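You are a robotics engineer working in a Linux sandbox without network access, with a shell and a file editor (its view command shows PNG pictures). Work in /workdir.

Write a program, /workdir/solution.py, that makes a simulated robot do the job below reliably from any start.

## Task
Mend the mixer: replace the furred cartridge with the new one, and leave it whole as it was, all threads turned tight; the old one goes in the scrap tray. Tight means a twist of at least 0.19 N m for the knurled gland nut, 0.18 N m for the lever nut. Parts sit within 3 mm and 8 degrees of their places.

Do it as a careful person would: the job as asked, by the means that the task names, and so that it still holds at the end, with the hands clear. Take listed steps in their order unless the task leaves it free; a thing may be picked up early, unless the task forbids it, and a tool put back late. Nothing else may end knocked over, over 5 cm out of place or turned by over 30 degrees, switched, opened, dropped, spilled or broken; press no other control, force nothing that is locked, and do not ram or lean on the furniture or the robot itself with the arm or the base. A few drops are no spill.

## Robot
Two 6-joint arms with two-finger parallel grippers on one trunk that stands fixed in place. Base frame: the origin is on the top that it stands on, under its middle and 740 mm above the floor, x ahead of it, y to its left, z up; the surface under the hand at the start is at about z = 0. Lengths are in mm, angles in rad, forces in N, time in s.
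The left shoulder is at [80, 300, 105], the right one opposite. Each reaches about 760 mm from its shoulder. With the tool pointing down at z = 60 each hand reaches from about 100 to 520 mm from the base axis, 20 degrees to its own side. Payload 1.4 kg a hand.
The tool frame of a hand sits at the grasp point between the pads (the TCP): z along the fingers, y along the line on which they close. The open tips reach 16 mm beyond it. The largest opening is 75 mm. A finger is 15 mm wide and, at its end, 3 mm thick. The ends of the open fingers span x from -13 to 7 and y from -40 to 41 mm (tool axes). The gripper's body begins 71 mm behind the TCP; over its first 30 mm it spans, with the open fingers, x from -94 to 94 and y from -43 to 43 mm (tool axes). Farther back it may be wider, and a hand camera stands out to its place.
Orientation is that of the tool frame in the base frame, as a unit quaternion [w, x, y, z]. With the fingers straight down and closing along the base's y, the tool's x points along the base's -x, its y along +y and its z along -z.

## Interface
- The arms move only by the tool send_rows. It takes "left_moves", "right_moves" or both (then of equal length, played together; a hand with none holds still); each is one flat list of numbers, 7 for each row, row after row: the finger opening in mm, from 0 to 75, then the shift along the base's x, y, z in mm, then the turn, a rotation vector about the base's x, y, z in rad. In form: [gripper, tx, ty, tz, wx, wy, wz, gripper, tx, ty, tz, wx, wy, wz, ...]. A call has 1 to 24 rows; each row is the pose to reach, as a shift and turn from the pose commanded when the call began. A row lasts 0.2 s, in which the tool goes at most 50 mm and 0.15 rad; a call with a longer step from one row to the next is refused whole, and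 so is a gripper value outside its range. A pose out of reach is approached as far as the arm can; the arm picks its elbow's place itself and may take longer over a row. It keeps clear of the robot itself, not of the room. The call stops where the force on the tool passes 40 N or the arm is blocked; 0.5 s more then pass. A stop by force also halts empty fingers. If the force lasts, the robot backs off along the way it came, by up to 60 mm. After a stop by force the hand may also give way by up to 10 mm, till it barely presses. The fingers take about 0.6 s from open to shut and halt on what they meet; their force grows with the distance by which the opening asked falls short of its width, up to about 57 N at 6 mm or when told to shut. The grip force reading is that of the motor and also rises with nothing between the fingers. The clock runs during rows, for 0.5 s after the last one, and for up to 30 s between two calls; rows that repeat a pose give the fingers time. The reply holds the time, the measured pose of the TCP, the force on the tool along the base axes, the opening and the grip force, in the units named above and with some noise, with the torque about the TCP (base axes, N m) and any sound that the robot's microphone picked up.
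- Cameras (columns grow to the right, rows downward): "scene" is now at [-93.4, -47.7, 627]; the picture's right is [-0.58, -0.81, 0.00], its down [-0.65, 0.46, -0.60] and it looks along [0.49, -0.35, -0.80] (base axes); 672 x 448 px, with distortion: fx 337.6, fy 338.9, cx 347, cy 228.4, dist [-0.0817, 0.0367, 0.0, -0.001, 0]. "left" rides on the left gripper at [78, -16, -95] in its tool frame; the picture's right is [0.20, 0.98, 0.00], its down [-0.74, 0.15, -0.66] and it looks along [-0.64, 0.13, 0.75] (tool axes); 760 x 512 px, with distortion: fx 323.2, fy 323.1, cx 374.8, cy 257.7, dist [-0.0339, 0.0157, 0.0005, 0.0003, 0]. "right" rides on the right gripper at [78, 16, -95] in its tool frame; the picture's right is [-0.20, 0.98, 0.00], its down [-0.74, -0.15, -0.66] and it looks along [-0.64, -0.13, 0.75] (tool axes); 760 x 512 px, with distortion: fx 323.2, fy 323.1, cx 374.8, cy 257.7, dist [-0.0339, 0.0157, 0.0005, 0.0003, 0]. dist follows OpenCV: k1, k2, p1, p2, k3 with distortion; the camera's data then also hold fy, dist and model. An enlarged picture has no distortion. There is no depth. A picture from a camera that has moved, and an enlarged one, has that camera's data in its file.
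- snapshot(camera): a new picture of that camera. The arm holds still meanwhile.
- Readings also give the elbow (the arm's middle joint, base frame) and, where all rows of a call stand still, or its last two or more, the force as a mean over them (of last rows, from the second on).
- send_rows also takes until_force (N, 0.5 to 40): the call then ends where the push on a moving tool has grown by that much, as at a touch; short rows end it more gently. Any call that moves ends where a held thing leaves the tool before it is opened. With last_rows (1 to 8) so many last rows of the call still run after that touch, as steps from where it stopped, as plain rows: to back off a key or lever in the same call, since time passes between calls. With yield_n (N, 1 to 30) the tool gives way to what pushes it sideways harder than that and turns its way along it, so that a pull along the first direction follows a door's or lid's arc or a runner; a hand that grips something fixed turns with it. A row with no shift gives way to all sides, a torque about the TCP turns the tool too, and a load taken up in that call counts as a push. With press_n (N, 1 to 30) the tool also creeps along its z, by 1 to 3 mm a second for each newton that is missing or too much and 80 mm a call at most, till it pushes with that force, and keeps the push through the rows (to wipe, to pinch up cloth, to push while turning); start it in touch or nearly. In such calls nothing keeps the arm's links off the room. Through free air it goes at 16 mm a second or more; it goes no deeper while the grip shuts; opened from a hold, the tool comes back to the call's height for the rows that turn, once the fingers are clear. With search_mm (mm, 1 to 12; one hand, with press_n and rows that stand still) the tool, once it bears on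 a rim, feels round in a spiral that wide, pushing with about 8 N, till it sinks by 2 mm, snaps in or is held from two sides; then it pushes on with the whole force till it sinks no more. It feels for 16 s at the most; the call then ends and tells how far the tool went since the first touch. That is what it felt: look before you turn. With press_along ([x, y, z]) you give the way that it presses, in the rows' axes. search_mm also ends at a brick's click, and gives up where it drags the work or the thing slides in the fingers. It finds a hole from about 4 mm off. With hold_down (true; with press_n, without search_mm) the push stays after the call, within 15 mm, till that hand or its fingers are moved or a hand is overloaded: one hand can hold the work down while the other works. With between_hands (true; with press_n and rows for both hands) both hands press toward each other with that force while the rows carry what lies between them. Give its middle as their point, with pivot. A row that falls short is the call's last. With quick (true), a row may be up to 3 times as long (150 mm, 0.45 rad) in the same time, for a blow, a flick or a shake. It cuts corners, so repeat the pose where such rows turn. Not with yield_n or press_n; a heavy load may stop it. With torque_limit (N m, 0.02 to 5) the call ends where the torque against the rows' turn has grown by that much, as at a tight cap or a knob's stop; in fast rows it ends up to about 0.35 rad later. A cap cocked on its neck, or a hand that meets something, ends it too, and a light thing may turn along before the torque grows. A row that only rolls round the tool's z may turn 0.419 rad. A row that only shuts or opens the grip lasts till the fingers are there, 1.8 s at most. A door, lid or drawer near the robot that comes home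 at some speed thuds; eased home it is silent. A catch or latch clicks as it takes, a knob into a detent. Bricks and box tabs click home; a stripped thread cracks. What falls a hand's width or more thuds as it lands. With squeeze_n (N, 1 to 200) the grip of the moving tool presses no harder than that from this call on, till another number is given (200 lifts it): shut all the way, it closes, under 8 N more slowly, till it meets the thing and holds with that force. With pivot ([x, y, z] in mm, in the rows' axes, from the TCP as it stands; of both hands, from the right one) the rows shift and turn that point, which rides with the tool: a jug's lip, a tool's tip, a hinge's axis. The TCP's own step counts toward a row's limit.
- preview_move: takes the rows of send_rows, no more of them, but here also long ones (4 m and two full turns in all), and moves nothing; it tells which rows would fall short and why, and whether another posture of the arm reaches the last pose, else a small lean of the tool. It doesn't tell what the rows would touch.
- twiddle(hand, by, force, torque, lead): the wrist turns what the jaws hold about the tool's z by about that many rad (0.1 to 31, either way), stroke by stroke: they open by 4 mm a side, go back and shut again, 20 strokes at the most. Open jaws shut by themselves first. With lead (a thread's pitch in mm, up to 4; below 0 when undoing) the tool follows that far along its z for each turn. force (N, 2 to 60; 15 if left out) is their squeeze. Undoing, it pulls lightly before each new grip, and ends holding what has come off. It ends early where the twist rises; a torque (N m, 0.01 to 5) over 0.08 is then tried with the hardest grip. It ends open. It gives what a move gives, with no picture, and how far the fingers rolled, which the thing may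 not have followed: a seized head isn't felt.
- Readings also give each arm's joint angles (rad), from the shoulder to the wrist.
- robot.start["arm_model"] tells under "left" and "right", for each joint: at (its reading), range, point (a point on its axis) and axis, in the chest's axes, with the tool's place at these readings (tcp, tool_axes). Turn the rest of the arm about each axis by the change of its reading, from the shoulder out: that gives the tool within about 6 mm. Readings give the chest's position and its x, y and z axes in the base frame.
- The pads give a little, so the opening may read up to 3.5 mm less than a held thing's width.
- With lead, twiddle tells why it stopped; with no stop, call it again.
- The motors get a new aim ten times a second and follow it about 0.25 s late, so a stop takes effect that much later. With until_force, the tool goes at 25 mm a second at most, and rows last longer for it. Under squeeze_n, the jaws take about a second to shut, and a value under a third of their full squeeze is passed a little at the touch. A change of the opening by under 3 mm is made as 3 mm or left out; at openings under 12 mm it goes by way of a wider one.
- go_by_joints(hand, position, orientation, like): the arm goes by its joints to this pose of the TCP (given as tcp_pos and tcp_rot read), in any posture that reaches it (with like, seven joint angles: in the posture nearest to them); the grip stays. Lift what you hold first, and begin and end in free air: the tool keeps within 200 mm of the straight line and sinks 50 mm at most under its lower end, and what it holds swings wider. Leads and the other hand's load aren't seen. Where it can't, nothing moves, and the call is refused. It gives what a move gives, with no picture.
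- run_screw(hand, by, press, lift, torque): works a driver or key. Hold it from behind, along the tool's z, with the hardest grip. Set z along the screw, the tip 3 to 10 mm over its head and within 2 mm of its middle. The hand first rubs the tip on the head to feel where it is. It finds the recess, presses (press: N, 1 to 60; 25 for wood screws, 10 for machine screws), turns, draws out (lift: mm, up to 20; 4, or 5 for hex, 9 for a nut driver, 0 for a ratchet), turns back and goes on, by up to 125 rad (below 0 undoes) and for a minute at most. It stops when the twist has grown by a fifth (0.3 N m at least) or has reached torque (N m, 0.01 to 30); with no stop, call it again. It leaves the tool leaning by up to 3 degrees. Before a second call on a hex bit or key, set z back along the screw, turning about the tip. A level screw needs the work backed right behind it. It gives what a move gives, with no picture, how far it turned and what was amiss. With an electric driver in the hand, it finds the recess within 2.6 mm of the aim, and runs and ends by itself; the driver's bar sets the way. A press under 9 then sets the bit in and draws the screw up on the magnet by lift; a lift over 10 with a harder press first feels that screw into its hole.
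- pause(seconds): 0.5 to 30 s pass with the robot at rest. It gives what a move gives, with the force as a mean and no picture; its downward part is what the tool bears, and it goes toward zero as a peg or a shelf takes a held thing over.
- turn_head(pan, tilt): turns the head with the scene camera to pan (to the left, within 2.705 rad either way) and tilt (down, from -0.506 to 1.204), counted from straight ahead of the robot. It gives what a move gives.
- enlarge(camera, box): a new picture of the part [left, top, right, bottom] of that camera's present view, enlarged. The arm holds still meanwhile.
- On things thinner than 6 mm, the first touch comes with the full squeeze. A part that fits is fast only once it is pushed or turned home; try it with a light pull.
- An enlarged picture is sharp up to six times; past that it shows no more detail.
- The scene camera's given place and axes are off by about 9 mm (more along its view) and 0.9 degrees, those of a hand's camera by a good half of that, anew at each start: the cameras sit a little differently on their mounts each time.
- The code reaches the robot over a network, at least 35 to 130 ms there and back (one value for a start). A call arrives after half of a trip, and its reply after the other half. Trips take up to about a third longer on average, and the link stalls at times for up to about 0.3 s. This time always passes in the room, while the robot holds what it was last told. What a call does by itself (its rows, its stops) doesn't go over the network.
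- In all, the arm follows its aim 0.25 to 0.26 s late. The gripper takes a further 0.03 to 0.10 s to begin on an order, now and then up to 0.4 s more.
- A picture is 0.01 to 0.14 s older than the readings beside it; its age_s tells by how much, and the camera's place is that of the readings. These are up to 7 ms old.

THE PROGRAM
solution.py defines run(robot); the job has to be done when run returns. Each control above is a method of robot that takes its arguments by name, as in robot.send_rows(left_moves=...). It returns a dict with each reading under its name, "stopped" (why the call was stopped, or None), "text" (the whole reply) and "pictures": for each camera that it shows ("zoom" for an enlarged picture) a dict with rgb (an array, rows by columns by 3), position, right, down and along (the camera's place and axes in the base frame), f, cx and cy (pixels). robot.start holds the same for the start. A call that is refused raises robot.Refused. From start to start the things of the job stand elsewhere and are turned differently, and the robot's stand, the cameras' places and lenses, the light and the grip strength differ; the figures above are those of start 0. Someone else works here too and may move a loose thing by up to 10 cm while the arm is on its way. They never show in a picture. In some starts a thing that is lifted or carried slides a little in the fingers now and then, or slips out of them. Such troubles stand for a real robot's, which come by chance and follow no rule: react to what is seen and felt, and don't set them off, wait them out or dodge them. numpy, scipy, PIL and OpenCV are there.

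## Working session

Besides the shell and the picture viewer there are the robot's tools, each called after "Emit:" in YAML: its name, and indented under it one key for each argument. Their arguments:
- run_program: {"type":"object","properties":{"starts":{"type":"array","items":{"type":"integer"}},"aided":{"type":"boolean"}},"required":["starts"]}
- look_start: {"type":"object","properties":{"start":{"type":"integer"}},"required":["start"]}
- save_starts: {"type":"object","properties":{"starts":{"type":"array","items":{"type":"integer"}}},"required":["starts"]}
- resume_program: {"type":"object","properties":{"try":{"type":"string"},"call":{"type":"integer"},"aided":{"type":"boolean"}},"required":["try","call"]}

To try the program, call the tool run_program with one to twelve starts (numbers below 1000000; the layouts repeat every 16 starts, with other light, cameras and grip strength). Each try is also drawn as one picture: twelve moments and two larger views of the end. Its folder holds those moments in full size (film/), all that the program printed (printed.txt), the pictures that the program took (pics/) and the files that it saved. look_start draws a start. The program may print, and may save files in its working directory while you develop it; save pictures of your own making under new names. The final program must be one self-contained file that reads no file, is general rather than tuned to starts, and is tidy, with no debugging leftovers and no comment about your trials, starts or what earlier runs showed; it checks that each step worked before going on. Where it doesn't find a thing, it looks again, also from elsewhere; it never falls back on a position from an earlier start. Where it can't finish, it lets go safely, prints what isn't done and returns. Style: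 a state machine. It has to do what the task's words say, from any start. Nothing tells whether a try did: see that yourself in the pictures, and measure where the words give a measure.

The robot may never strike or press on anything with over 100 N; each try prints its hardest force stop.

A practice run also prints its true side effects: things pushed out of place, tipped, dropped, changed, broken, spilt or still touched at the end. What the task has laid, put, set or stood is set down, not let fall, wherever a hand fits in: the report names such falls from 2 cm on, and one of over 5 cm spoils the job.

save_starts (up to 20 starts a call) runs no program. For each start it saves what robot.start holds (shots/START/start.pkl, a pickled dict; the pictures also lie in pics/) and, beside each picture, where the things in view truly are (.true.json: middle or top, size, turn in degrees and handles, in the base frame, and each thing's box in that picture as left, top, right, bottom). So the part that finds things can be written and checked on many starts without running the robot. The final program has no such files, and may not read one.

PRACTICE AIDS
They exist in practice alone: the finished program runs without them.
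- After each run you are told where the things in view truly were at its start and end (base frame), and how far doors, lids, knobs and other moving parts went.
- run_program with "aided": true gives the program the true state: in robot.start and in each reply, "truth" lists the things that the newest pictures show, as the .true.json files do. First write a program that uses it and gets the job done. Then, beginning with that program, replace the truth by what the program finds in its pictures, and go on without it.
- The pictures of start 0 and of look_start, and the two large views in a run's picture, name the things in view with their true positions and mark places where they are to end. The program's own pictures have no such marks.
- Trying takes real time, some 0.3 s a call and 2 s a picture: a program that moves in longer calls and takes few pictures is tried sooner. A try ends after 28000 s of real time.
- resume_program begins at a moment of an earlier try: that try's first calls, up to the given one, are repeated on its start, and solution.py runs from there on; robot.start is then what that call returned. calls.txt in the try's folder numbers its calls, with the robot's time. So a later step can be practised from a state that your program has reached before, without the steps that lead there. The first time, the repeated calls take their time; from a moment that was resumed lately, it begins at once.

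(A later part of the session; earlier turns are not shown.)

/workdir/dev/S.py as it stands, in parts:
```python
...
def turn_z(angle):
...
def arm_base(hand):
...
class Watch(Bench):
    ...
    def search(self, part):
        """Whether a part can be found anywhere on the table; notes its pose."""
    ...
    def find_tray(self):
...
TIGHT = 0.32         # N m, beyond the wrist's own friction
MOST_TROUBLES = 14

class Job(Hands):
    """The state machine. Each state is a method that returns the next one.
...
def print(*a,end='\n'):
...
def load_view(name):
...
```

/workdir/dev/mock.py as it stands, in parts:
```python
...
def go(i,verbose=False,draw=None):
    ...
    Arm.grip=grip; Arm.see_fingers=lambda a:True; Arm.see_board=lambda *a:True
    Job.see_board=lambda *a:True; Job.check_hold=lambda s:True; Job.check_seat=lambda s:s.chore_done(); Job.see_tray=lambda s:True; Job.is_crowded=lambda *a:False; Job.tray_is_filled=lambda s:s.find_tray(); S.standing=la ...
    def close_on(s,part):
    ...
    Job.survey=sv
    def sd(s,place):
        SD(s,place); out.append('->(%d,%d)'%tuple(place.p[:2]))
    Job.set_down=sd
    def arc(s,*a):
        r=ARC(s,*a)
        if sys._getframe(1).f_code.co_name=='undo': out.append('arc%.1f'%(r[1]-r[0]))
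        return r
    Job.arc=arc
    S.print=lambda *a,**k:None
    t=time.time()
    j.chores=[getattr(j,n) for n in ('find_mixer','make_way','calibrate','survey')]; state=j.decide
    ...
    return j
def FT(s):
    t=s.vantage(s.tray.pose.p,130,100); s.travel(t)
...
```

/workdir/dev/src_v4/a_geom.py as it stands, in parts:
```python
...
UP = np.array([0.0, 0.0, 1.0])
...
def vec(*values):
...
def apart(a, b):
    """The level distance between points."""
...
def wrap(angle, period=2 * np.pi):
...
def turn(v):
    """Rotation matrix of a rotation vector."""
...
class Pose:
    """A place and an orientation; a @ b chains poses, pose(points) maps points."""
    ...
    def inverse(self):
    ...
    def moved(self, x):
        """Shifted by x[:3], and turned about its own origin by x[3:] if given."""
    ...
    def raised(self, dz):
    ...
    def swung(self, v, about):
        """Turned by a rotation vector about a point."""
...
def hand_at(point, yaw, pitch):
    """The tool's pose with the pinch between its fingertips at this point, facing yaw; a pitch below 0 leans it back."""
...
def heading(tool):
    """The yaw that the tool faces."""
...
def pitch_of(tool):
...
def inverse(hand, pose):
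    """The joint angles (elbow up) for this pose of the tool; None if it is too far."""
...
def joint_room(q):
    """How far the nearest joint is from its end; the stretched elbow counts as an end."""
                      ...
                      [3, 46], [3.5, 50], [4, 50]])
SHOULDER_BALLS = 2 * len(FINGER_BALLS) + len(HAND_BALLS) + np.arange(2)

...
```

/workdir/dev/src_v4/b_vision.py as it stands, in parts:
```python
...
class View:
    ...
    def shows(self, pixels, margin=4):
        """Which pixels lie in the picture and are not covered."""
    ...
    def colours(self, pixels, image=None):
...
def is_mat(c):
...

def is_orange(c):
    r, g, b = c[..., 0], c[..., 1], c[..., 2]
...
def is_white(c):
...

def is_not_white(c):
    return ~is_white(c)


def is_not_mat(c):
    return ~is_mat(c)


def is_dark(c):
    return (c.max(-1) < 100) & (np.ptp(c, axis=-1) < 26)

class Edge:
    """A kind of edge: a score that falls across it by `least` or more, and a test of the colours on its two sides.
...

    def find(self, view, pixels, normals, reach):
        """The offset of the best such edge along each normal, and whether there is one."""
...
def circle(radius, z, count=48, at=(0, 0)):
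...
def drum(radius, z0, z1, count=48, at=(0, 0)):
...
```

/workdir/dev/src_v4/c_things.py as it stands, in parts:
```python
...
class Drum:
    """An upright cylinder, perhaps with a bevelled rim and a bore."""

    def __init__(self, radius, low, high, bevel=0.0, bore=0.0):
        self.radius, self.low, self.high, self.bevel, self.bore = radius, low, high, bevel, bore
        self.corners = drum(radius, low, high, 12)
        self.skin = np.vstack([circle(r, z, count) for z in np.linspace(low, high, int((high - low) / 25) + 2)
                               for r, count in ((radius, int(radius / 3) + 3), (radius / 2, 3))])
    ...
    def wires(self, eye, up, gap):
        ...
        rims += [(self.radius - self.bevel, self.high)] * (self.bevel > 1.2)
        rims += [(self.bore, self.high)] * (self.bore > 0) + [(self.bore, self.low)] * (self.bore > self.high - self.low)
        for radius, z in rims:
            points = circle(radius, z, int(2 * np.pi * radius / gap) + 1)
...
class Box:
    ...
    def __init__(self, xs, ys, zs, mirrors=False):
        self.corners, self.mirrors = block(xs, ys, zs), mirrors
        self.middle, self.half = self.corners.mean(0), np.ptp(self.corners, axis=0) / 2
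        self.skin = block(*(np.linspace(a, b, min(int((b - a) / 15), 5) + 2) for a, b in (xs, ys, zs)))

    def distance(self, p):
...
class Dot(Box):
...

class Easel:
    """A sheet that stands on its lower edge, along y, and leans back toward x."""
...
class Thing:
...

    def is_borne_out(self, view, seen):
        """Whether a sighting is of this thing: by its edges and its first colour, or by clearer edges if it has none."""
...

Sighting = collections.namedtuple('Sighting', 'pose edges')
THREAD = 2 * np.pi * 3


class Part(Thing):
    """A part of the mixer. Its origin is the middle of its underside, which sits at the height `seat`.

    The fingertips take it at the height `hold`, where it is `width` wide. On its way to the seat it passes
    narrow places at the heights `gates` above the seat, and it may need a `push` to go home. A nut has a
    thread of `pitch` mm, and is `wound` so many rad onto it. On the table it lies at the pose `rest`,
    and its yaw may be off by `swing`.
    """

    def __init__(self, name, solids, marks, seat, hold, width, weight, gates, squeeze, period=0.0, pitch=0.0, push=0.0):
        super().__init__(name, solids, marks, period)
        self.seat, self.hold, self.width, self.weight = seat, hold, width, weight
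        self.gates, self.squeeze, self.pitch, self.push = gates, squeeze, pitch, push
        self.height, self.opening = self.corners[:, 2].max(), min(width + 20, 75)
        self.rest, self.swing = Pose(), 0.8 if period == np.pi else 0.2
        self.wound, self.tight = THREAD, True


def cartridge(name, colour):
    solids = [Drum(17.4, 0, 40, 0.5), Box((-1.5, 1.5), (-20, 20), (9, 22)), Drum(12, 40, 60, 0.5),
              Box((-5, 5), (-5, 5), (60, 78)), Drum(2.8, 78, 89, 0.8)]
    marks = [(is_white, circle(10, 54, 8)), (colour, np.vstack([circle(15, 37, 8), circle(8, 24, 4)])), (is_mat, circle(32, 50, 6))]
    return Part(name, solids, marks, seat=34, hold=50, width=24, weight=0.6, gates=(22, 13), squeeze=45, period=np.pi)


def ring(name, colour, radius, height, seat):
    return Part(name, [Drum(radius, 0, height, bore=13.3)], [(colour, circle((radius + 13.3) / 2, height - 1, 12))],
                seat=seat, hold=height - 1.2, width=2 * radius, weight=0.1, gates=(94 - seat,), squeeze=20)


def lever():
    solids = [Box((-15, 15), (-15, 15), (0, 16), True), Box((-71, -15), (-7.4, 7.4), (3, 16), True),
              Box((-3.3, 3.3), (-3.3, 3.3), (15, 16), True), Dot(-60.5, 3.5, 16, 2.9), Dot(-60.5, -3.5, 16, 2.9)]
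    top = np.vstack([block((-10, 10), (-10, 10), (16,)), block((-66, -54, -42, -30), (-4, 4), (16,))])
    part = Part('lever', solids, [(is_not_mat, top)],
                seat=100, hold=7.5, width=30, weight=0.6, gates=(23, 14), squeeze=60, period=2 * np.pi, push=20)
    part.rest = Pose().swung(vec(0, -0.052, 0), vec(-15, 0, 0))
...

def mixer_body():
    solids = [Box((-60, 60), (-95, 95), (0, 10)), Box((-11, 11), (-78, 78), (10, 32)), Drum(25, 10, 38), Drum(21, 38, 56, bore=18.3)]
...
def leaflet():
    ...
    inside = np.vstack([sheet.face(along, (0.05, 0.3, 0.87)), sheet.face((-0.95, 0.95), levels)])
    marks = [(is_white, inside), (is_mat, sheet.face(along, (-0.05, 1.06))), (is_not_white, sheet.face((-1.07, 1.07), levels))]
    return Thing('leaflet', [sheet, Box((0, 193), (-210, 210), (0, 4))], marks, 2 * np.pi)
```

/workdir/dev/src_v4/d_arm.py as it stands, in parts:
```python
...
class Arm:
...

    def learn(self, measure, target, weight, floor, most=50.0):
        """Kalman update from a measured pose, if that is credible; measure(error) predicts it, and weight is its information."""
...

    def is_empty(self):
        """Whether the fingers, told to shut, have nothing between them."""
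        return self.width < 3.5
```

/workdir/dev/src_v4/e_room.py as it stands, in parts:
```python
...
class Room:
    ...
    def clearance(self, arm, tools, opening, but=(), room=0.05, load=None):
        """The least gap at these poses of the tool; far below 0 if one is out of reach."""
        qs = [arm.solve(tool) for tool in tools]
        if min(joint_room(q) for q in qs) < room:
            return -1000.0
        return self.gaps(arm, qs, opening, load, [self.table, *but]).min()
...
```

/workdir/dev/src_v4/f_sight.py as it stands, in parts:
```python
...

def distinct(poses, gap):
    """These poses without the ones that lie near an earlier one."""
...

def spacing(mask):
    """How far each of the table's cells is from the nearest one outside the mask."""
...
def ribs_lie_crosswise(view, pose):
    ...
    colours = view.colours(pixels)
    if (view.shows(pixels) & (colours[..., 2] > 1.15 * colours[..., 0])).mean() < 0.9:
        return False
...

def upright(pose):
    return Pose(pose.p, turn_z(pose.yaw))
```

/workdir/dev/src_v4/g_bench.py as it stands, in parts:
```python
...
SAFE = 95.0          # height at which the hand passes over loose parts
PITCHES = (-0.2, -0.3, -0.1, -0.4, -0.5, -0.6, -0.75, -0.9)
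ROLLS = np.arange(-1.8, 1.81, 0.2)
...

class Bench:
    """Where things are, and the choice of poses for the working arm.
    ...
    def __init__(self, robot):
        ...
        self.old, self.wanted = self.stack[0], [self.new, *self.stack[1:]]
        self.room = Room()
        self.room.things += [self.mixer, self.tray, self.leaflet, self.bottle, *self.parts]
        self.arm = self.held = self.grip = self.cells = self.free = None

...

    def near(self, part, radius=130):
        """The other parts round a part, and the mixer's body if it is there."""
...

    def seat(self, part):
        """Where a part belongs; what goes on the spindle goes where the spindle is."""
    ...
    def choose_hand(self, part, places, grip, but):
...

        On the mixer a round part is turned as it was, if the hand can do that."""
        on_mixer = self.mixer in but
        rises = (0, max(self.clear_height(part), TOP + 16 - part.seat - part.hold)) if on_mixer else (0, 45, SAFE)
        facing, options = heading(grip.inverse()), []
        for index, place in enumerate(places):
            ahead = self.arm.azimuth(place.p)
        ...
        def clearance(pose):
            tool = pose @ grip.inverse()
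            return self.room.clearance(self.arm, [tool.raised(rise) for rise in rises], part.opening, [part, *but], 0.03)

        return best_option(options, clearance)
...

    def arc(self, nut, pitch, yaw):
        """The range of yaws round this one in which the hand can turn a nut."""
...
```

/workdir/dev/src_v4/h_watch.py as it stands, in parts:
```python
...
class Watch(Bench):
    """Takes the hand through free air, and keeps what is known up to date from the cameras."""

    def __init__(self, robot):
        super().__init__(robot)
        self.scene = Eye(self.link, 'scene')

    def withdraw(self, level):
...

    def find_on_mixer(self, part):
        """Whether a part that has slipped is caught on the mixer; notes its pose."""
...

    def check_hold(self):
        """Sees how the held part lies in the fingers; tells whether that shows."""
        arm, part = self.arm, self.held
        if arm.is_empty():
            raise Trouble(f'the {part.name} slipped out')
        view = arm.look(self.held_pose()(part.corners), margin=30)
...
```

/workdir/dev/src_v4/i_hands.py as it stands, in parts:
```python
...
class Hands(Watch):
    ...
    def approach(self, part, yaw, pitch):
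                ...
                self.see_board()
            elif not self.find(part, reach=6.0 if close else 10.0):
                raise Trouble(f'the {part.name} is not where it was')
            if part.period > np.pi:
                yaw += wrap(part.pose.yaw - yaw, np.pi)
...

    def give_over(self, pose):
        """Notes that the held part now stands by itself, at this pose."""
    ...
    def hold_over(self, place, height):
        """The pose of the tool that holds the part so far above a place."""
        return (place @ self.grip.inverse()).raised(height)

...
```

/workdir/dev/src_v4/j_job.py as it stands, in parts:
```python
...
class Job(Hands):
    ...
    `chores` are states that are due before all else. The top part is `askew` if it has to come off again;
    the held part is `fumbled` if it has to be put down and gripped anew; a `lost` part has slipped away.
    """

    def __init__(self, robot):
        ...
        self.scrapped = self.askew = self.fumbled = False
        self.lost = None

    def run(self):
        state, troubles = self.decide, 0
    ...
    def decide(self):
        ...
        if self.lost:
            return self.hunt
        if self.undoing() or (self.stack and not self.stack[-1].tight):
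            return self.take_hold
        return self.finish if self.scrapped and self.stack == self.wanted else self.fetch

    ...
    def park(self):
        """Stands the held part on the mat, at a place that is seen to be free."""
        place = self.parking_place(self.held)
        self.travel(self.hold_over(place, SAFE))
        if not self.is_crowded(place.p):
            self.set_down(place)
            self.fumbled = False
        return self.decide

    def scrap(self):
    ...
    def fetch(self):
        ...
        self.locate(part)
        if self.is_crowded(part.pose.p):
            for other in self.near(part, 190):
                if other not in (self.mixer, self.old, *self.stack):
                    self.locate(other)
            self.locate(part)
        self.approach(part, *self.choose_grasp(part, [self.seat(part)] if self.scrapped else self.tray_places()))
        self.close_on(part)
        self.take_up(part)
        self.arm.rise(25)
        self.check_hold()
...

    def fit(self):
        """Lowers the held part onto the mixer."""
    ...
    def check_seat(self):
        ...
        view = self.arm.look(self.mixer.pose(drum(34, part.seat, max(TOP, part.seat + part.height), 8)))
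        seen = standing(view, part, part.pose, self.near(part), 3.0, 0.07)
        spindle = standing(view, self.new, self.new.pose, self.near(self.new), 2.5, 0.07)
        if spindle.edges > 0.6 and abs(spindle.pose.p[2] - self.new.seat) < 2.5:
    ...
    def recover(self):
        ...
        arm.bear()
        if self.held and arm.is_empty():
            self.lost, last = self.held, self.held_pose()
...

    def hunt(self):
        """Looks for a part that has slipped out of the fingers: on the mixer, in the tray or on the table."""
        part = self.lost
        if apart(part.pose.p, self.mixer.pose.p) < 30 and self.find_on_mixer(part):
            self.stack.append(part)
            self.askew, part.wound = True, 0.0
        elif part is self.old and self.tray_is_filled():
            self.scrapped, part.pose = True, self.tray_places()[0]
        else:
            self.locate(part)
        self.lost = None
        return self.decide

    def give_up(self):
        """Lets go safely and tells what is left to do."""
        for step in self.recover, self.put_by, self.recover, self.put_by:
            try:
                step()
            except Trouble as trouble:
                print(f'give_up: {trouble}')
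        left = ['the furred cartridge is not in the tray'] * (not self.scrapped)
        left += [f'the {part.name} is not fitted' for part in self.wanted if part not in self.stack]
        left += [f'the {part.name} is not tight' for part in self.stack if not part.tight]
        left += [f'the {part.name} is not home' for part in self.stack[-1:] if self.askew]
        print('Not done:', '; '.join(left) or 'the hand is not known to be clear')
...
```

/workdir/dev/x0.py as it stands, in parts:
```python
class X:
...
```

```bash
cd /workdir && cp -r src dev/src_v4b && python3 - <<'EOF'
import re
def sub(path,old,new,count=1):
    s=open(path).read(); assert s.count(old)>=1,(path,old); assert count!=1 or s.count(old)==1,(path,old,s.count(old)); open(path,'w').write(s.replace(old,new))
c='src/c_things.py'
sub(c,'''    """An upright cylinder, perhaps with a bevelled rim and a bore."""

    def __init__(self, radius, low, high, bevel=0.0, bore=0.0):
        self.radius, self.low, self.high, self.bevel, self.bore = radius, low, high, bevel, bore
        self.corners = drum(radius, low, high, 12)
''','''    """An upright cylinder, perhaps with a bevelled rim, a bore, and another mouth in its underside."""

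    def __init__(self, radius, low, high, bevel=0.0, bore=0.0, mouth=0.0):
        self.radius, self.low, self.high, self.bevel, self.bore, self.mouth = radius, low, high, bevel, bore, mouth
        self.corners, self.core = drum(radius, low, high, 12), circle(0.8 * radius + 0.2 * bore, (low + high) / 2, 16)
''')
sub(c,'''        rims += [(self.bore, self.high)] * (self.bore > 0) + [(self.bore, self.low)] * (self.bore > self.high - self.low)
''','''        rims += [(self.bore, self.high)] * (self.bore > 0) + [(self.mouth, self.low)] * (self.mouth > 0)
''')
sub(c,'''        self.middle, self.half = self.corners.mean(0), np.ptp(self.corners, axis=0) / 2
''','''        self.middle, self.half = self.corners.mean(0), np.ptp(self.corners, axis=0) / 2
        self.core = 0.7 * self.corners + 0.3 * self.middle
''')
sub(c,'''class Easel:''','''class Turned:
    """A solid at a fixed pose."""

    def __init__(self, solid, pose):
        self.solid, self.pose, self.back = solid, pose, pose.inverse()
        self.corners, self.core, self.skin = pose(solid.corners), pose(solid.core), pose(solid.skin)

    def distance(self, p):
        return self.solid.distance(self.back(p))

    def wires(self, eye, up, gap):
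        for points, along in self.solid.wires(self.back(eye), self.back.R @ up, gap):
            yield self.pose(points), along @ self.back.R


class Easel:''')
s=open(c).read()
a=s.index('    def is_borne_out'); b=s.index('def mixer_body')
s=s[:a].rstrip()+'''


Sighting = collections.namedtuple('Sighting', 'pose edges')
THREAD = 2 * np.pi * 3


class Part(Thing):
    """A part of the mixer. Its origin is the middle of its underside, which sits at the height `seat`.

    The fingertips take it at the height `hold`, where it is `width` wide. On its way to the seat it passes
    narrow places at the heights `gates` above the seat, and it may need a `push` to go home. A nut has a
    thread of `pitch` mm, and is `wound` so many rad onto it. On the table it lies at the pose `rest`,
    and its yaw may be off by `swing`. Its `postures` are itself and up to two `falls`: on its side and on its head.
    """

    def __init__(self, name, solids, colour, seat, hold, width, weight, gates, squeeze, falls=0, period=0.0, pitch=0.0, push=0.0):
        super().__init__(name, solids, (), period)
        self.colour, self.seat, self.hold, self.width, self.weight = colour, seat, hold, width, weight
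        self.gates, self.squeeze, self.pitch, self.push = gates, squeeze, pitch, push
        self.height, self.opening = self.corners[:, 2].max(), min(width + 20, 75)
        self.rest, self.swing = Pose(), 0.8 if period == np.pi else 0.2
        self.wound, self.tight = THREAD, True
        self.whole, self.righted, self.postures = self, None, [self]
        for _ in range(falls):
            self.postures.append(Toppled(self.postures[-1]))

    def is_borne_out(self, view, seen):
        """Whether a sighting is of this part: by its edges, and by the colour that tells it from its like."""
        pixels = view.pixels(seen.pose(self.solids[0].core))
        shown = view.shows(pixels)
        return seen.edges > 0.45 and self.colour(view.colours(pixels))[shown].sum() >= 0.5 * shown.sum()


class Toppled(Part):
    """A round part that has fallen from the posture `righted` by a quarter turn, its top toward -x.

    Its origin is on the table, under the point at which it is held; `frame` is the origin of the other posture.
    """

    def __init__(self, righted):
        tipped = Pose(R=turn([0, -np.pi / 2, 0]))
        solids = [solid for solid in righted.solids if not isinstance(solid, Box)]
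        self.frame = tipped.moved(vec(righted.hold, 0, -tipped(righted.corners)[:, 2].min()))
        super().__init__(righted.name, [Turned(solid, self.frame) for solid in solids], righted.colour, righted.seat, self.frame.p[2],
                         righted.width, righted.weight, (), righted.squeeze, period=0.0 if righted.righted else 2 * np.pi)
        self.whole, self.righted = righted.whole, righted


def cartridge(name, colour):
    solids = [Drum(17.4, 0, 40, 0.5), Box((-1.5, 1.5), (-20, 20), (9, 22)), Drum(12, 40, 60, 0.5),
              Box((-5, 5), (-5, 5), (60, 78)), Drum(2.8, 78, 89, 0.8)]
    part = Part(name, solids, colour, seat=34, hold=50, width=24, weight=0.6, gates=(22, 13), squeeze=45, falls=1, period=np.pi)
    part.marks = [(is_white, circle(10, 54, 8)), (is_blue, np.vstack([circle(15, 37, 8), circle(8, 24, 4)])), (is_mat, circle(32, 50, 6))]
    return part


def ring(name, colour, radius, height, seat):
    return Part(name, [Drum(radius, 0, height, bore=13.3, mouth=13.3)], colour,
                seat=seat, hold=height - 1.2, width=2 * radius, weight=0.1, gates=(94 - seat,), squeeze=20, falls=1)


def lever():
    solids = [Box((-15, 15), (-15, 15), (0, 16), True), Box((-71, -15), (-7.4, 7.4), (3, 16), True),
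              Box((-3.3, 3.3), (-3.3, 3.3), (15, 16), True), Dot(-60.5, 3.5, 16, 2.9), Dot(-60.5, -3.5, 16, 2.9)]
    part = Part('lever', solids, other_than(is_red),
                seat=100, hold=7.5, width=30, weight=0.6, gates=(23, 14), squeeze=60, period=2 * np.pi, push=20)
    part.rest = Pose().swung(vec(0, -0.052, 0), vec(-15, 0, 0))
    return part


def mixer_parts():
    """The parts from the bottom up, and then the new cartridge."""
    return [
        cartridge('furred cartridge', other_than(is_bluish)),
        ring('white ring', other_than(is_red), 17.5, 8, 74),
        Part('gland nut', [Drum(25, 0, 37, 1.5, 13, 21.5)], is_brass,
             seat=48, hold=20, width=50, weight=1.0, gates=(34, 12), squeeze=60, falls=2, pitch=1.5),
        ring('red ring', is_red, 16.8, 9, 85),
        Part('chrome sleeve', [Drum(28.5, 0, 58, 3.0, 8.5, 26.5)], other_than(is_brass),
             seat=40, hold=38, width=56.8, weight=0.8, gates=(45, 18), squeeze=40, falls=2),
        lever(),
        Part('lever nut', [Drum(12.9, 0, 16, 3.2, 0, 3.5)], other_than(is_red),
             seat=116, hold=8.3, width=25.5, weight=0.1, gates=(7,), squeeze=60, falls=2, pitch=1.0),
        cartridge('new cartridge', is_bluish)]


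'''+s[b:]
s=s.replace('is_not_white,','other_than(is_white),')
open(c,'w').write(s)
v='src/b_vision.py'
sub(v,'''def is_not_white(c):
    return ~is_white(c)


def is_not_mat(c):
    return ~is_mat(c)


''','')
sub(v,'''def is_orange(c):''','''def is_bluish(c):
    return c[..., 2] > 1.15 * c[..., 0]


def is_orange(c):''')
sub(v,'''class Edge:''','''def other_than(test):
    return lambda c: ~test(c)


class Edge:''')
sub('src/f_sight.py',"(view.shows(pixels) & (colours[..., 2] > 1.15 * colours[..., 0])).mean()","(view.shows(pixels) & is_bluish(colours)).mean()")
sub('src/d_arm.py',"most=50.0","most=90.0")
sub('src/d_arm.py','''

    def is_empty(self):
        """Whether the fingers, told to shut, have nothing between them."""
        return self.width < 3.5''','')
EOF
cat > /tmp/t.py <<'EOF'
exec(''.join(open('src/%s.py'%n).read() for n in 'a_geom b_vision c_things'.split()))
np.set_printoptions(precision=1,suppress=True)
for p in mixer_parts():
    for f in p.postures: print(f.name,f.hold,f.period,f.corners.min(0),f.corners.max(0))
EOF
python3 /tmp/t.py
```

```text
furred cartridge 50 3.141592653589793 [-17.4 -20.    0. ] [17.4 20.  89. ]
furred cartridge 17.4 6.283185307179586 [-39.  -17.4   0. ] [50.  17.4 34.8]
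white ring 6.8 0.0 [-17.5 -17.5   0. ] [17.5 17.5  8. ]
white ring 17.5 6.283185307179586 [ -1.2 -17.5   0. ] [ 6.8 17.5 35. ]
gland nut 20 0.0 [-25. -25.   0.] [25. 25. 37.]
gland nut 25.0 6.283185307179586 [-17. -25.   0.] [20. 25. 50.]
gland nut 17.0 0.0 [-25. -25.   0.] [25. 25. 37.]
red ring 7.8 0.0 [-16.8 -16.8   0. ] [16.8 16.8  9. ]
red ring 16.8 6.283185307179586 [ -1.2 -16.8   0. ] [ 7.8 16.8 33.6]
chrome sleeve 38 0.0 [-28.5 -28.5   0. ] [28.5 28.5 58. ]
chrome sleeve 28.5 6.283185307179586 [-20.  -28.5   0. ] [38.  28.5 57. ]
chrome sleeve 20.0 0.0 [-28.5 -28.5   0. ] [28.5 28.5 58. ]
lever 7.5 6.283185307179586 [-71. -15.   0.] [15. 15. 16.]
lever nut 8.3 0.0 [-12.9 -12.9   0. ] [12.9 12.9 16. ]
lever nut 12.9 6.283185307179586 [ -7.7 -12.9   0. ] [ 8.3 12.9 25.8]
lever nut 7.699999999999999 0.0 [-12.9 -12.9   0. ] [12.9 12.9 16. ]
new cartridge 50 3.141592653589793 [-17.4 -20.    0. ] [17.4 20.  89. ]
new cartridge 17.4 6.283185307179586 [-39.  -17.4   0. ] [50.  17.4 34.8]
```

```bash
cd /workdir && ls runs | tail -30 | tr '\n' ' '; grep -h " find " runs/028_start112/trace.txt | head -5; cat > /tmp/t.py <<'EOF'
import sys; sys.path.insert(0,'dev')
from S import *
import builtins,glob,re,os; print=builtins.print
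P={p.name:p for p in mixer_parts()}
res={}
tests=dict(dark=is_dark,mat=is_mat,red=is_red,brass=is_brass,bluish=is_bluish,white=is_white)
for run in sorted(glob.glob('runs/02[78]_*')):
    for l in open(run+'/trace.txt'):
        m=re.search(r'\[(\d+)\] find (.*?) (True|False) \[(.*?)\] yaw (\S+) e(\S+)',l)
        if not m: continue
        n,name,ok,p,yaw,e=m.groups(); e=float(e)
        if e<.45 or not os.path.exists(run+'/v%04d.cam'%int(n)): continue
        v=load_view(run+'/v%04d'%int(n)); pose=Pose(np.array(p.split(),float),turn_z(np.radians(float(yaw))))@P[name].rest
        px=v.pixels(pose(P[name].solids[0].core)); sh=v.shows(px); c=v.colours(px)
        res.setdefault(name,[]).append([e,sh.sum()]+[t(c)[sh].mean() if sh.any() else np.nan for t in tests.values()])
print(list(tests))
for k,r in res.items():
    r=np.array(r); print(k,len(r)); print(np.nanpercentile(r,[0,5,50,95,100],axis=0))
EOF
cat src/[a-y]_*.py dev/harness.py > dev/S.py; python3 /tmp/t.py
```

```text
025_start2 025_start3 025_start4 025_start5 026_start0 026_start13 026_start3 027_start100 027_start101 027_start102 027_start103 027_start104 027_start105 027_start106 027_start107 027_start109 027_start110 027_start111 028_start112 028_start113 028_start114 028_start115 028_start116 028_start117 028_start118 028_start119 028_start120 028_start121 028_start122 028_start123   [265] find new cartridge True [134.92 -87.29   2.66] yaw 104.5 e0.81 c0 TRUE d[-0.84  1.1   2.16] yaw -0.1 tilt 0
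  [268] find new cartridge True [134.11 -86.76   2.43] yaw 104.4 e0.79 c0 TRUE d[-1.69  1.6   1.93] yaw -0.2 tilt 0
  [271] find new cartridge False [134.58 -86.84   2.1 ] yaw 104.4 e0.72 c0 TRUE d[-1.69  1.6   1.93] yaw -0.2 tilt 0
  [276] find new cartridge True [136.88 -87.84   3.1 ] yaw 104.1 e0.82 c0 TRUE d[0.95 0.5  2.6 ] yaw -0.5 tilt 0
  [279] find new cartridge True [134.44 -86.82   2.54] yaw 104.4 e0.77 c0 TRUE d[-1.4   1.47  2.04] yaw -0.2 tilt 0
['dark', 'mat', 'red', 'brass', 'bluish', 'white']
new cartridge 98
[[ 0.59 12.    0.    0.    0.    0.    0.5   0.  ]
 [ 0.63 16.    0.    0.    0.    0.    0.69  0.05]
 [ 0.74 16.    0.    0.    0.    0.    0.69  0.31]
 [ 0.81 16.    0.    0.12  0.    0.    0.82  0.31]
 [ 0.86 16.    0.06  0.25  0.    0.17  1.    0.38]]
white ring 55
[[ 0.88 16.    0.    0.    0.    0.    0.    0.44]
 [ 0.94 16.    0.    0.    0.    0.    0.    0.75]
 [ 0.97 16.    0.    0.    0.    0.    0.    0.94]
 [ 0.99 16.    0.12  0.21  0.    0.    0.    1.  ]
 [ 1.   16.    0.19  0.5   0.    0.    0.    1.  ]]
gland nut 58
[[ 0.6  15.    0.    0.    0.    0.94  0.    0.  ]
 [ 0.64 16.    0.    0.    0.    1.    0.    0.  ]
 [ 0.69 16.    0.    0.    0.    1.    0.    0.  ]
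 [ 0.73 16.    0.19  0.07  0.    1.    0.    0.  ]
 [ 0.75 16.    0.19  0.25  0.    1.    0.    0.  ]]
red ring 54
[[ 0.77 11.    0.    0.    0.69  0.    0.    0.  ]
 [ 0.79 16.    0.    0.    0.88  0.    0.    0.  ]
 [ 0.87 16.    0.    0.    1.    0.    0.    0.  ]
 [ 0.92 16.    0.    0.    1.    0.    0.    0.  ]
 [ 0.94 16.    0.    0.    1.    0.    0.    0.  ]]
chrome sleeve 55
[[ 0.49 16.    0.    0.    0.    0.    0.    0.  ]
 [ 0.76 16.    0.    0.56  0.    0.    0.    0.06]
 [ 0.83 16.    0.19  0.62  0.    0.    0.    0.19]
 [ 0.86 16.    0.38  0.88  0.    0.    0.    0.44]
 [ 0.9  16.    0.5   0.94  0.12  0.69  0.    0.44]]
lever 51
[[0.55 8.   0.   0.12 0.   0.   0.   0.  ]
 [0.69 8.   0.06 0.12 0.   0.   0.   0.  ]
 [0.79 8.   0.38 0.25 0.   0.   0.   0.38]
 [0.88 8.   0.88 0.75 0.   0.   0.   0.75]
 [0.91 8.   0.88 1.   0.   0.25 0.   0.88]]
lever nut 51
[[ 0.72 16.    1.    0.    0.    0.    0.    0.  ]
 [ 0.74 16.    1.    0.    0.    0.    0.    0.  ]
 [ 0.84 16.    1.    0.12  0.    0.    0.    0.  ]
 [ 0.9  16.    1.    0.47  0.    0.    0.25  0.  ]
 [ 0.92 16.    1.    0.81  0.    0.    0.38  0.  ]]
```

```bash
cd /workdir && cat > /tmp/ed.py <<'EOF'
def sub(path,old,new):
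    s=open(path).read(); assert s.count(old)==1,(path,old,s.count(old)); open(path,'w').write(s.replace(old,new))
def between(path,a,b,new):
    s=open(path).read(); i=s.index(a); j=s.index(b,i) if b else len(s); open(path,'w').write(s[:i]+new+s[j:])
A,B,C,Dd,E,F,G,H,I,J=['src/%s.py'%n for n in 'a_geom b_vision c_things d_arm e_room f_sight g_bench h_watch i_hands j_job'.split()]
EOF
python3 - <<'EOF'
exec(open('/tmp/ed.py').read())
sub(C,'>= 0.5 * shown.sum()','>= 0.4 * shown.sum()')
sub(C,"[Drum(12.9, 0, 16, 3.2, 0, 3.5)], other_than(is_red),","[Drum(12.9, 0, 16, 3.2, 0, 3.5)], is_dark,")
sub(C,'''    part = Part(name, solids, colour, seat=34, hold=50, width=24, weight=0.6, gates=(22, 13), squeeze=45, falls=1, period=np.pi)
    part.marks = [(is_white, circle(10, 54, 8)), (is_blue, np.vstack([circle(15, 37, 8), circle(8, 24, 4)])), (is_mat, circle(32, 50, 6))]
    return part
''','''    return Part(name, solids, colour, seat=34, hold=50, width=24, weight=0.6, gates=(22, 13), squeeze=45, falls=1, period=np.pi)


def new_cartridge():
    part = cartridge('new cartridge', is_bluish)
    part.marks = [(is_white, circle(10, 54, 8)), (is_blue, np.vstack([circle(15, 37, 8), circle(8, 24, 4)])), (is_mat, circle(32, 50, 6))]
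    return part
''')
sub(C,"        cartridge('new cartridge', is_bluish)]","        new_cartridge()]")

# room: the hand's body keeps off the table
sub(A,"SHOULDER_BALLS =","HAND_BODY = np.array([[-94, 0, -71], [94, 0, -71]], float)\nSHOULDER_BALLS =")
sub(E,'''        """The least gap at these poses of the tool; far below 0 if one is out of reach."""
        qs = [arm.solve(tool) for tool in tools]
        if min(joint_room(q) for q in qs) < room:
''','''        """The least gap at these poses of the tool; far below 0 if one is out of reach or lays the hand on the table."""
        qs = [arm.solve(tool) for tool in tools]
        if min(joint_room(q) for q in qs) < room or min(tool(HAND_BODY)[:, 2].min() for tool in tools) < 6:
''')
between(F,'def distinct','def spacing','''def distinct(poses):
    """These poses without the ones that are much like an earlier one."""
    kept = []
    for pose in poses:
        kept += [pose] * all(apart(pose.p, other.p) + 10 * abs(wrap(pose.yaw - other.yaw)) > 15 for other in kept)
    return kept


''')
sub(F,'def upright(pose):','''def candidates(view, part, places):
    """The few poses round these places at which a part's edges best fit the view."""
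    yaws = np.arange(0, 2 * np.pi, 4.5 / apart(part.corners, 0).max()) if part.period > np.pi else [0]
    poses = [Pose(place, turn_z(yaw)) @ part.rest for place in places for yaw in yaws]
    return distinct(part.sweep(view, poses, square_of_shifts(22, 2), blur=1.5))[:3]


def upright(pose):''')

sub(G,"PITCHES = (","STEEP = 0.7          # pitch of the hand, either way, between which it rights a toppled part\nPITCHES = (")
sub(G,'''class Bench:''','''def carriage(part, grip):
    """The tool's pose over the place at which it sets a part down. Rather than lay the hand flat, the part leans on its rim."""
    tool = grip.inverse()
    lean = Pose(R=turn(-max(pitch_of(tool) - STEEP, 0) * tool.R[:, 1]))
    return lean.raised(-lean(part.corners)[:, 2].min()) @ tool


class Bench:''')
sub(G,'''        self.room = Room()
        self.room.things += [self.mixer, self.tray, self.leaflet, self.bottle, *self.parts]
''','''        self.postures = [posture for part in self.parts for posture in part.postures]
        self.room = Room()
        self.room.things += [self.mixer, self.tray, self.leaflet, self.bottle, *self.postures]
''')
between(G,'    def near(self','    def seat(self','''    def near(self, part, point, radius=130):
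        """The other parts round a point, and the mixer's body if it is there."""
        return [thing for thing in [self.mixer, *self.postures]
                if thing not in part.whole.postures and thing.pose and apart(thing.pose.p, point) < radius]

    def toppled(self):
        return next((part for part in self.postures if part.righted and part.pose), None)

''')
sub(G,'''        On the mixer a round part is turned as it was, if the hand can do that."""''',
'''        On the mixer a round part is turned as it was, if the hand can do that; a toppled part is laid ready to be righted."""''')
sub(G,'''        facing, options = heading(grip.inverse()), []
''','''        carried = carriage(part, grip)
        facing, options = heading(carried), []
''')
sub(G,'''            tool = pose @ grip.inverse()
            return self.room.clearance(self.arm, [tool.raised(rise) for rise in rises], part.opening, [part, *but], 0.03)
''','''            tools = [pose @ carried] + [pose @ hand_at(UP * part.hold, 0, -STEEP)] * bool(part.righted)
            return self.room.clearance(self.arm, [tool.raised(rise) for tool in tools for rise in rises], part.opening, [part, *but], 0.03)
''')
sub(G,'''    def arc(self''','''    def righting_grasp(self, part):
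        """The yaw and pitch for taking a toppled part from its top end, with the hand leaning far back; None if there is no room."""
        ahead = self.arm.azimuth(part.pose.p)
        rolls = [wrap(part.pose.yaw - ahead)] if part.period else ROLLS
        options = [(4 * abs(roll) + 50 * less, (ahead + roll, less - STEEP)) for roll in rolls for less in (0, 0.1)]

        def clearance(grasp):
            tool = hand_at(part.pose(UP * part.hold), *grasp)
            return self.room.clearance(self.arm, [tool, tool.raised(part.height + 16)], part.opening, [part])

        return best_option(options, clearance)[1]

    def arc(self''')

between(H,'    def find(self','    def find_on_mixer','''    def sight(self, part, pose, swing, reach):
        """The pose of a part, if an enlarged picture shows it on the table about at this one."""
        view = self.arm.look(pose(part.corners), margin=40)
        seen = standing(view, part, pose, self.near(part, pose.p), reach, swing)
        if not part.is_borne_out(view, seen):
            return None
        crosswise = part is self.new and ribs_lie_crosswise(view, seen.pose)
        return seen.pose @ Pose(R=turn_z(np.pi / 2 * crosswise))

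    def find(self, part, swing=0.1, reach=9.0):
        """Notes the exact pose of a part on the table; it counts as lost if it is not about where it was."""
        pose = self.sight(part, part.pose, swing, reach)
        if not pose:
            self.lost = part
            raise Trouble(f'the {part.name} is not where it was')
        part.pose = pose

    def close_looks(self, part, point):
        """Takes the hand to see a part at this point of the table from one side after another."""
        height, extent = max(part.height + 45, SAFE), np.abs(part.corners[:, :2]).max() + 10
        return self.visit(self.vantage(point, height, extent, roll) for roll in (0, -0.8, 0.8))

    def locate(self, part):
        next(self.close_looks(part, part.pose.p), None)
        self.find(part, part.swing, 18.0)

    def examine(self, part, point):
        """Whether a part is near this point in any posture. Compares the postures from two sides, and notes the best."""
        others, guesses, best, scores = self.near(part, point), [], None, 0
        for _ in itertools.islice(self.close_looks(part, point), 2):
            extent = max(apart(posture.corners, 0).max() for posture in part.postures)
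            view = self.arm.look(point + drum(extent + 15, 0, part.height, 8))
            guesses = guesses or [(posture, pose) for posture in part.postures for pose in candidates(view, posture, [point])]
            seen = [standing(view, posture, pose, others, 9.0, posture.swing) for posture, pose in guesses]
            scores = scores + np.array([sighting.edges for sighting in seen])
            best, sighting = guesses[scores.argmax()][0], seen[scores.argmax()]
            print('examine', [(part.postures.index(g[0]), '%.1f %.2f' % (s.pose.yaw, s.edges)) for g, s in zip(guesses, seen)], sighting.pose.p)
            if not best.is_borne_out(view, sighting):
                return False
        for posture in part.postures * bool(best):
            posture.pose = sighting.pose if posture is best else None
        return bool(best)

    def search(self, part, last):
        """Whether a part that was last at this point can be found on the table; it is sought among what is strange there."""
        if self.examine(part, self.floor_under(last)):
            return True
        for _ in self.tour(last):
            view, strange = self.look_for_strangers(6, part.postures)
            strange = self.cells[strange & (self.free > -40)]
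            tiles = [self.floor_under(tile) for tile in last + square_of_shifts(600, 40) if (apart(strange, tile) < 45).sum() > 2]
            sighted = [self.sight(posture, pose, posture.swing, 9.0) for posture in part.postures for pose in candidates(view, posture, tiles)]
            if any(self.examine(part, self.floor_under(pose.p)) for pose in distinct(filter(None, sighted))):
                return True
        return False

''')
sub(H,'''        if arm.is_empty():
''','''        if self.has_slipped():
''')
sub(H,'''    def check_hold(self):''','''    def has_slipped(self):
        """Whether the held part is gone; over the mixer, the fingers may have shut on the spindle instead."""
        over = self.arm.pinch() - self.mixer.pose.p
        return self.arm.width < (self.held.width - 6 if apart(over, 0) < 15 and over[2] < TOP + 10 else 3.5)

    def check_hold(self):''')
sub(H,'''    """Takes the hand through free air, and keeps what is known up to date from the cameras."""''',
'''    """Takes the hand through free air, and keeps what is known up to date from the cameras.

    A `lost` part has slipped away, or is not seen where it was.
    """''')
sub(H,'''        self.scene = Eye(self.link, 'scene')
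''','''        self.scene, self.lost = Eye(self.link, 'scene'), None
''')
sub(I,'''            elif not self.find(part, reach=6.0 if close else 10.0):
                raise Trouble(f'the {part.name} is not where it was')
''','''            else:
                self.find(part, reach=6.0 if close else 10.0)
''')
sub(I,"        return (place @ self.grip.inverse()).raised(height)","        return (place @ carriage(self.held, self.grip)).raised(height)")
sub(I,'''    def give_over(self''','''    def pick_up(self, part, grasp):
        self.approach(part, *grasp)
        self.close_on(part)
        self.take_up(part)
        self.arm.rise(25)
        self.check_hold()

    def give_over(self''')

sub(J,'''    the held part is `fumbled` if it has to be put down and gripped anew; a `lost` part has slipped away.
''','''    the held part is `fumbled` if it has to be put down and gripped anew.
''')
sub(J,'''        self.lost = None

    def run''','''
    def run''')
sub(J,'''            return self.hunt
''','''            return self.hunt
        if self.toppled():
            return self.right
''')
sub(J,'''        place = self.parking_place(self.held)
        self.travel(self.hold_over(place, SAFE))
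        if not self.is_crowded(place.p):
            self.set_down(place)
            self.fumbled = False
        return self.decide
''','''        part, place = self.held, self.parking_place(self.held)
        self.travel(self.hold_over(place, SAFE))
        if not self.is_crowded(place.p):
            self.set_down(place)
            self.lost, self.fumbled = part if self.fumbled else None, False
        return self.decide
''')
between(J,'''        if self.is_crowded(part.pose.p):''','''    def fit(self)''','''        if self.is_crowded(part.pose.p):
            for other in self.near(part, part.pose.p, 190):
                if other not in (self.mixer, self.old, *self.stack):
                    self.locate(other)
            self.locate(part)
        self.pick_up(part, self.choose_grasp(part, [self.seat(part)] if self.scrapped else self.tray_places()))
        return self.decide

''')
sub(J,"standing(view, part, part.pose, self.near(part), 3.0, 0.07)","standing(view, part, part.pose, self.near(part, part.pose.p), 3.0, 0.07)")
sub(J,"self.near(self.new), 2.5","self.near(self.new, part.pose.p), 2.5")
sub(J,"if self.held and arm.is_empty():","if self.held and self.has_slipped():")
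between(J,'    def hunt(self)','    def give_up','''    def hunt(self):
        """Looks for the lost part: on the mixer, in the tray or on the table."""
        part, last = self.lost.whole, self.lost.pose.p
        if part.pose and apart(last, self.mixer.pose.p) < 30 and self.find_on_mixer(part):
            self.stack.append(part)
            self.askew, part.wound = True, 0.0
        elif not self.search(part, last):
            if not (part is self.old and self.tray_is_filled()):
                raise Trouble(f'the {part.name} was not found')
        self.lost = None
        return self.decide

    def right(self):
        """Takes up a toppled part, to set it down turned by a quarter; if the hand cannot lean to it, it is laid elsewhere first."""
        part = self.toppled()
        grasp, self.fumbled = self.righting_grasp(part), True
        if grasp and not part.period:
            part.pose = Pose(part.pose.p, turn_z(grasp[0]))
        self.pick_up(part, grasp or self.choose_grasp(part))
        if grasp:
            self.held, self.grip = part.righted, self.grip @ part.frame
        return self.decide

''')
EOF
grep -n "look_up\|is_empty\|self.near(" src/*.py
```

```text
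src/h_watch.py:96:        seen = standing(view, part, pose, self.near(part, pose.p), reach, swing)
src/h_watch.py:121:        others, guesses, best, scores = self.near(part, point), [], None, 0
src/j_job.py:199:            for other in self.near(part, part.pose.p, 190):
src/j_job.py:270:        seen = standing(view, part, part.pose, self.near(part, part.pose.p), 3.0, 0.07)
src/j_job.py:271:        spindle = standing(view, self.new, self.new.pose, self.near(self.new, part.pose.p), 2.5, 0.07)
```

```bash
cd /workdir && python3 - <<'EOF'
exec(open('/tmp/ed.py').read())
between(J,'    def hunt(self)','    def right(self)','''    def hunt(self):
        """Looks for the lost part: on the mixer, in the tray or on the table."""
        part, last = self.lost.whole, self.lost.pose.p
        if part.pose and apart(last, self.mixer.pose.p) < 30 and self.find_on_mixer(part):
            self.stack.append(part)
            self.askew, part.wound = True, 0.0
        elif part is self.old and self.tray_is_filled():
            self.scrapped = True
            part.put_at(self.tray_places()[0])
        elif not self.search(part, last):
            raise Trouble(f'the {part.name} was not found')
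        self.lost = None
        return self.decide

''')
sub(C,'''    def is_borne_out(self''','''    def put_at(self, pose):
        """Notes that the part is in this posture, at this pose."""
        for posture in self.whole.postures:
            posture.pose = pose if posture is self else None

    def is_borne_out(self''')
between(H,'    def examine(self','    def search(self','''    def examine(self, part, point):
        """Whether a part is near this point in any posture. Compares the postures from two sides, and notes the best."""
        others, guesses, best, scores = self.near(part, point), [], None, 0
        extent = max(apart(posture.corners, 0).max() for posture in part.postures)
        for _ in itertools.islice(self.close_looks(part, point), 2):
            view = self.arm.look(point + drum(extent + 15, 0, part.height, 8))
            guesses = guesses or [(posture, pose) for posture in part.postures for pose in candidates(view, posture, [point])]
            sightings = [standing(view, posture, pose, others, 9.0, posture.swing) for posture, pose in guesses]
            scores = scores + np.array([seen.edges for seen in sightings])
            best, seen = guesses[scores.argmax()][0], sightings[scores.argmax()]
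            print('examine', [(part.postures.index(g[0]), '%.1f %.2f' % (s.pose.yaw, s.edges)) for g, s in zip(guesses, sightings)], seen.pose.p)
            if not best.is_borne_out(view, seen) or any(other.distance(seen.pose(best.solids[0].core)).min() < -2 for other in others):
                return False
        if best:
            best.put_at(seen.pose)
        return bool(best)

''')
sub(F,'''    yaws = np.arange(0, 2 * np.pi, 4.5 / apart(part.corners, 0).max()) if part.period > np.pi else [0]
''','''    yaws = np.arange(0, 2 * np.pi, 4.5 / apart(part.corners, 0).max()) if part.period > np.pi else [(part.pose or Pose()).yaw]
''')
sub(J,'MOST_TROUBLES = 14','MOST_TROUBLES = 20')
s=open('dev/mock.py').read()
s=s.replace("Job.find=lambda *a,**k:True","Job.find=lambda *a,**k:True; Job.examine=lambda *a:True; Job.find_on_mixer=lambda *a:False; Job.tray_is_filled=lambda s:s.find_tray() and (s.chores and True)")
s=s.replace("""out.append('->(%d,%d)'%tuple(place.p[:2]))
""","""out.append('->(%d,%d)'%tuple(place.p[:2]))
        if TOPPLE and len(part.postures)>1 and part.whole is part and part not in done and part is not s.old:
            done.add(part); f=part.postures[rng.integers(1,len(part.postures))]
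            for _ in range(100):
                P=Pose(part.pose.p+rng.normal(0,35,3)*[1,1,0],turn_z(rng.uniform(0,7)))
                if min(t.distance(P(f.corners)).min() for t in s.room.standing([part,s.room.table]))>5: break
            f.put_at(P); out.append('\\n   TOPPLE%d r%d'%(part.postures.index(f),apart(P.p,arm_base(s.arm.hand))))
""").replace("        SD(s,place);","        part=s.held; SD(s,place);").replace("    def sd(s,place):","    done=set(); rng=np.random.default_rng(i+TOPPLE*100)\n    def sd(s,place):")
s=s.replace("def FT(s)","import os; TOPPLE=int(os.environ.get('TOPPLE',0))\ndef FT(s)")
open('dev/mock.py','w').write(s)
EOF
cat src/[a-y]_*.py dev/harness.py > dev/S.py; TOPPLE=1 python3 dev/mock.py 0 1 2 3
```

```text
0 right 4.0s lev(-0.0 -0.2) arc3.6 ->(384,-120) 
   TOPPLE2 r393 lev(1.2 -0.6) ->(311,-479) lev(-1.6 -0.7) ->(288,72) lev(-0.8 -0.2) ->(151,91) chr(-0.0 -0.2) ->(384,-120) 
   TOPPLE2 r378 chr(1.4 -0.7) TROUBLE there is no place for the chrome sleeve ['park', 'parking_place']
1 left 2.9s lev(-0.0 -0.2) arc3.2 ->(240,96) 
   TOPPLE1 r212 lev(-0.0 -0.2) ->(372,300) lev(-1.4 -0.7) ->(240,96) lev(0.5 -0.2) ->(404,339) chr(-0.0 -0.2) ->(156,48) 
   TOPPLE2 r220 chr(0.6 -0.7) TROUBLE there is no place for the chrome sleeve ['park', 'parking_place']
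2 right 4.5s lev(-0.0 -0.3) arc2.2 ->(144,-36) 
   TOPPLE1 r286 lev(-0.5 -0.7) ->(144,-48) lev(-0.4 -0.2) ->(334,-12) chr(-0.0 -0.3) ->(216,-84) 
   TOPPLE1 r243 chr(-0.8 -0.7) ->(216,-84) red(-0.0 -0.2) ->(132,12) 
   TOPPLE1 r340 red(1.9 -0.3) ->(254,-178) red(1.4 -0.7) ->(252,-180) gla(-0.0 -0.3) arc3.6 ->(324,-264) 
   TOPPLE2 r227 gla(1.2 -0.7) TROUBLE there is no place for the gland nut ['park', 'parking_place']
3 right 6.0s lev(0.0 -0.2) arc3.6 ->(168,-60) 
   TOPPLE2 r270 lev(0.2 -0.6) ->(227,-515) lev(1.6 -0.7) ->(276,36) lev(-0.6 -0.2) ->(178,67) chr(0.0 -0.2) ->(156,-84) 
   TOPPLE1 r195 chr(0.4 -0.2) ->(160,-124) chr(1.4 -0.7) ->(432,-72) red(0.0 -0.2) ->(168,-72) 
   TOPPLE1 r221 red(-1.0 -0.2) ->(229,14) red(-1.4 -0.7) ->(288,-468) gla(0.0 -0.2) arc3.8 ->(156,-84) 
   TOPPLE1 r293 TROUBLE the hand cannot get at the gland nut ['right', 'choose_grasp']
```

```bash
cd /workdir && cat > /tmp/t.py <<'EOF'
import sys; sys.path.insert(0,'dev')
from S import *
import builtins; print=builtins.print
# reach map for steep poses
for z in (10,30,50,125):
  for pitch in (-.7,.7):
    print('z',z,'pitch',pitch)
    for r in (200,240,280,320,360,400,440,480):
        print('  %d '%r+''.join('#' if joint_room(inverse('right',hand_at(arm_base('right')+vec(r,0,z),roll,pitch)))>.03 else '.' for roll in np.arange(-2.6,2.61,.2)),end='')
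    print()
EOF
python3 /tmp/t.py | sed 's/  \([0-9]\)/\n  \1/g' | grep -v '^$' | paste - - - - - - - - - | tr -s ' \t' | head -20
```

```text
z 10 pitch -0.7	 200 ......###############......	 240 .....#################.....	 280 .....#################.....	 320 .....#################.....	 360 .....#################.....	 400 .....#################.....	 440 .....#################.....	 480 ......###############......
z 10 pitch 0.7	 200 ###########################	 240 .##########.....##########.	 280 .########.........########.	 320 ..######...........######..	 360 ..#####.............#####..	 400 ..#####.............#####..	 440 ..####...............####..	 480 ..####...............####..
z 30 pitch -0.7	 200 ......###############......	 240 .....#################.....	 280 .....#################.....	 320 .....#################.....	 360 .....#################.....	 400 .....#################.....	 440 .....#################.....	 480 ......###############......
z 30 pitch 0.7	 200 ############...############	 240 .#########.......#########.	 280 .########.........########.	 320 ..######...........######..	 360 ..#####.............#####..	 400 ..#####.............#####..	 440 ..####...............####..	 480 ..###.................###..
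z 50 pitch -0.7	 200 ......###############......	 240 .....#################.....	 280 .....#################.....	 320 .....#################.....	 360 .....#################.....	 400 .....#################.....	 440 ......###############......	 480 ......###############......
z 50 pitch 0.7	 200 ##########.......##########	 240 .########.........########.	 280 .#######...........#######.	 320 ..#####.............#####..	 360 ..#####.............#####..	 400 ..####...............####..	 440 ..####...............####..	 480 ..###.................###..
z 125 pitch -0.7	 200 .......#############.......	 240 ......###############......	 280 ......###############......	 320 ......###############......	 360 ......###############......	 400 ......###############......	 440 .......#############.......	 480 .......#############.......
z 125 pitch 0.7	 200 #####.................#####	 240 .#####...............#####.	 280 .#####...............#####.	 320 ..####...............####..	 360 ..###.................###..	 400 ..###.................###..	 440 ..###.................###..	 480 ..##...................##..
```

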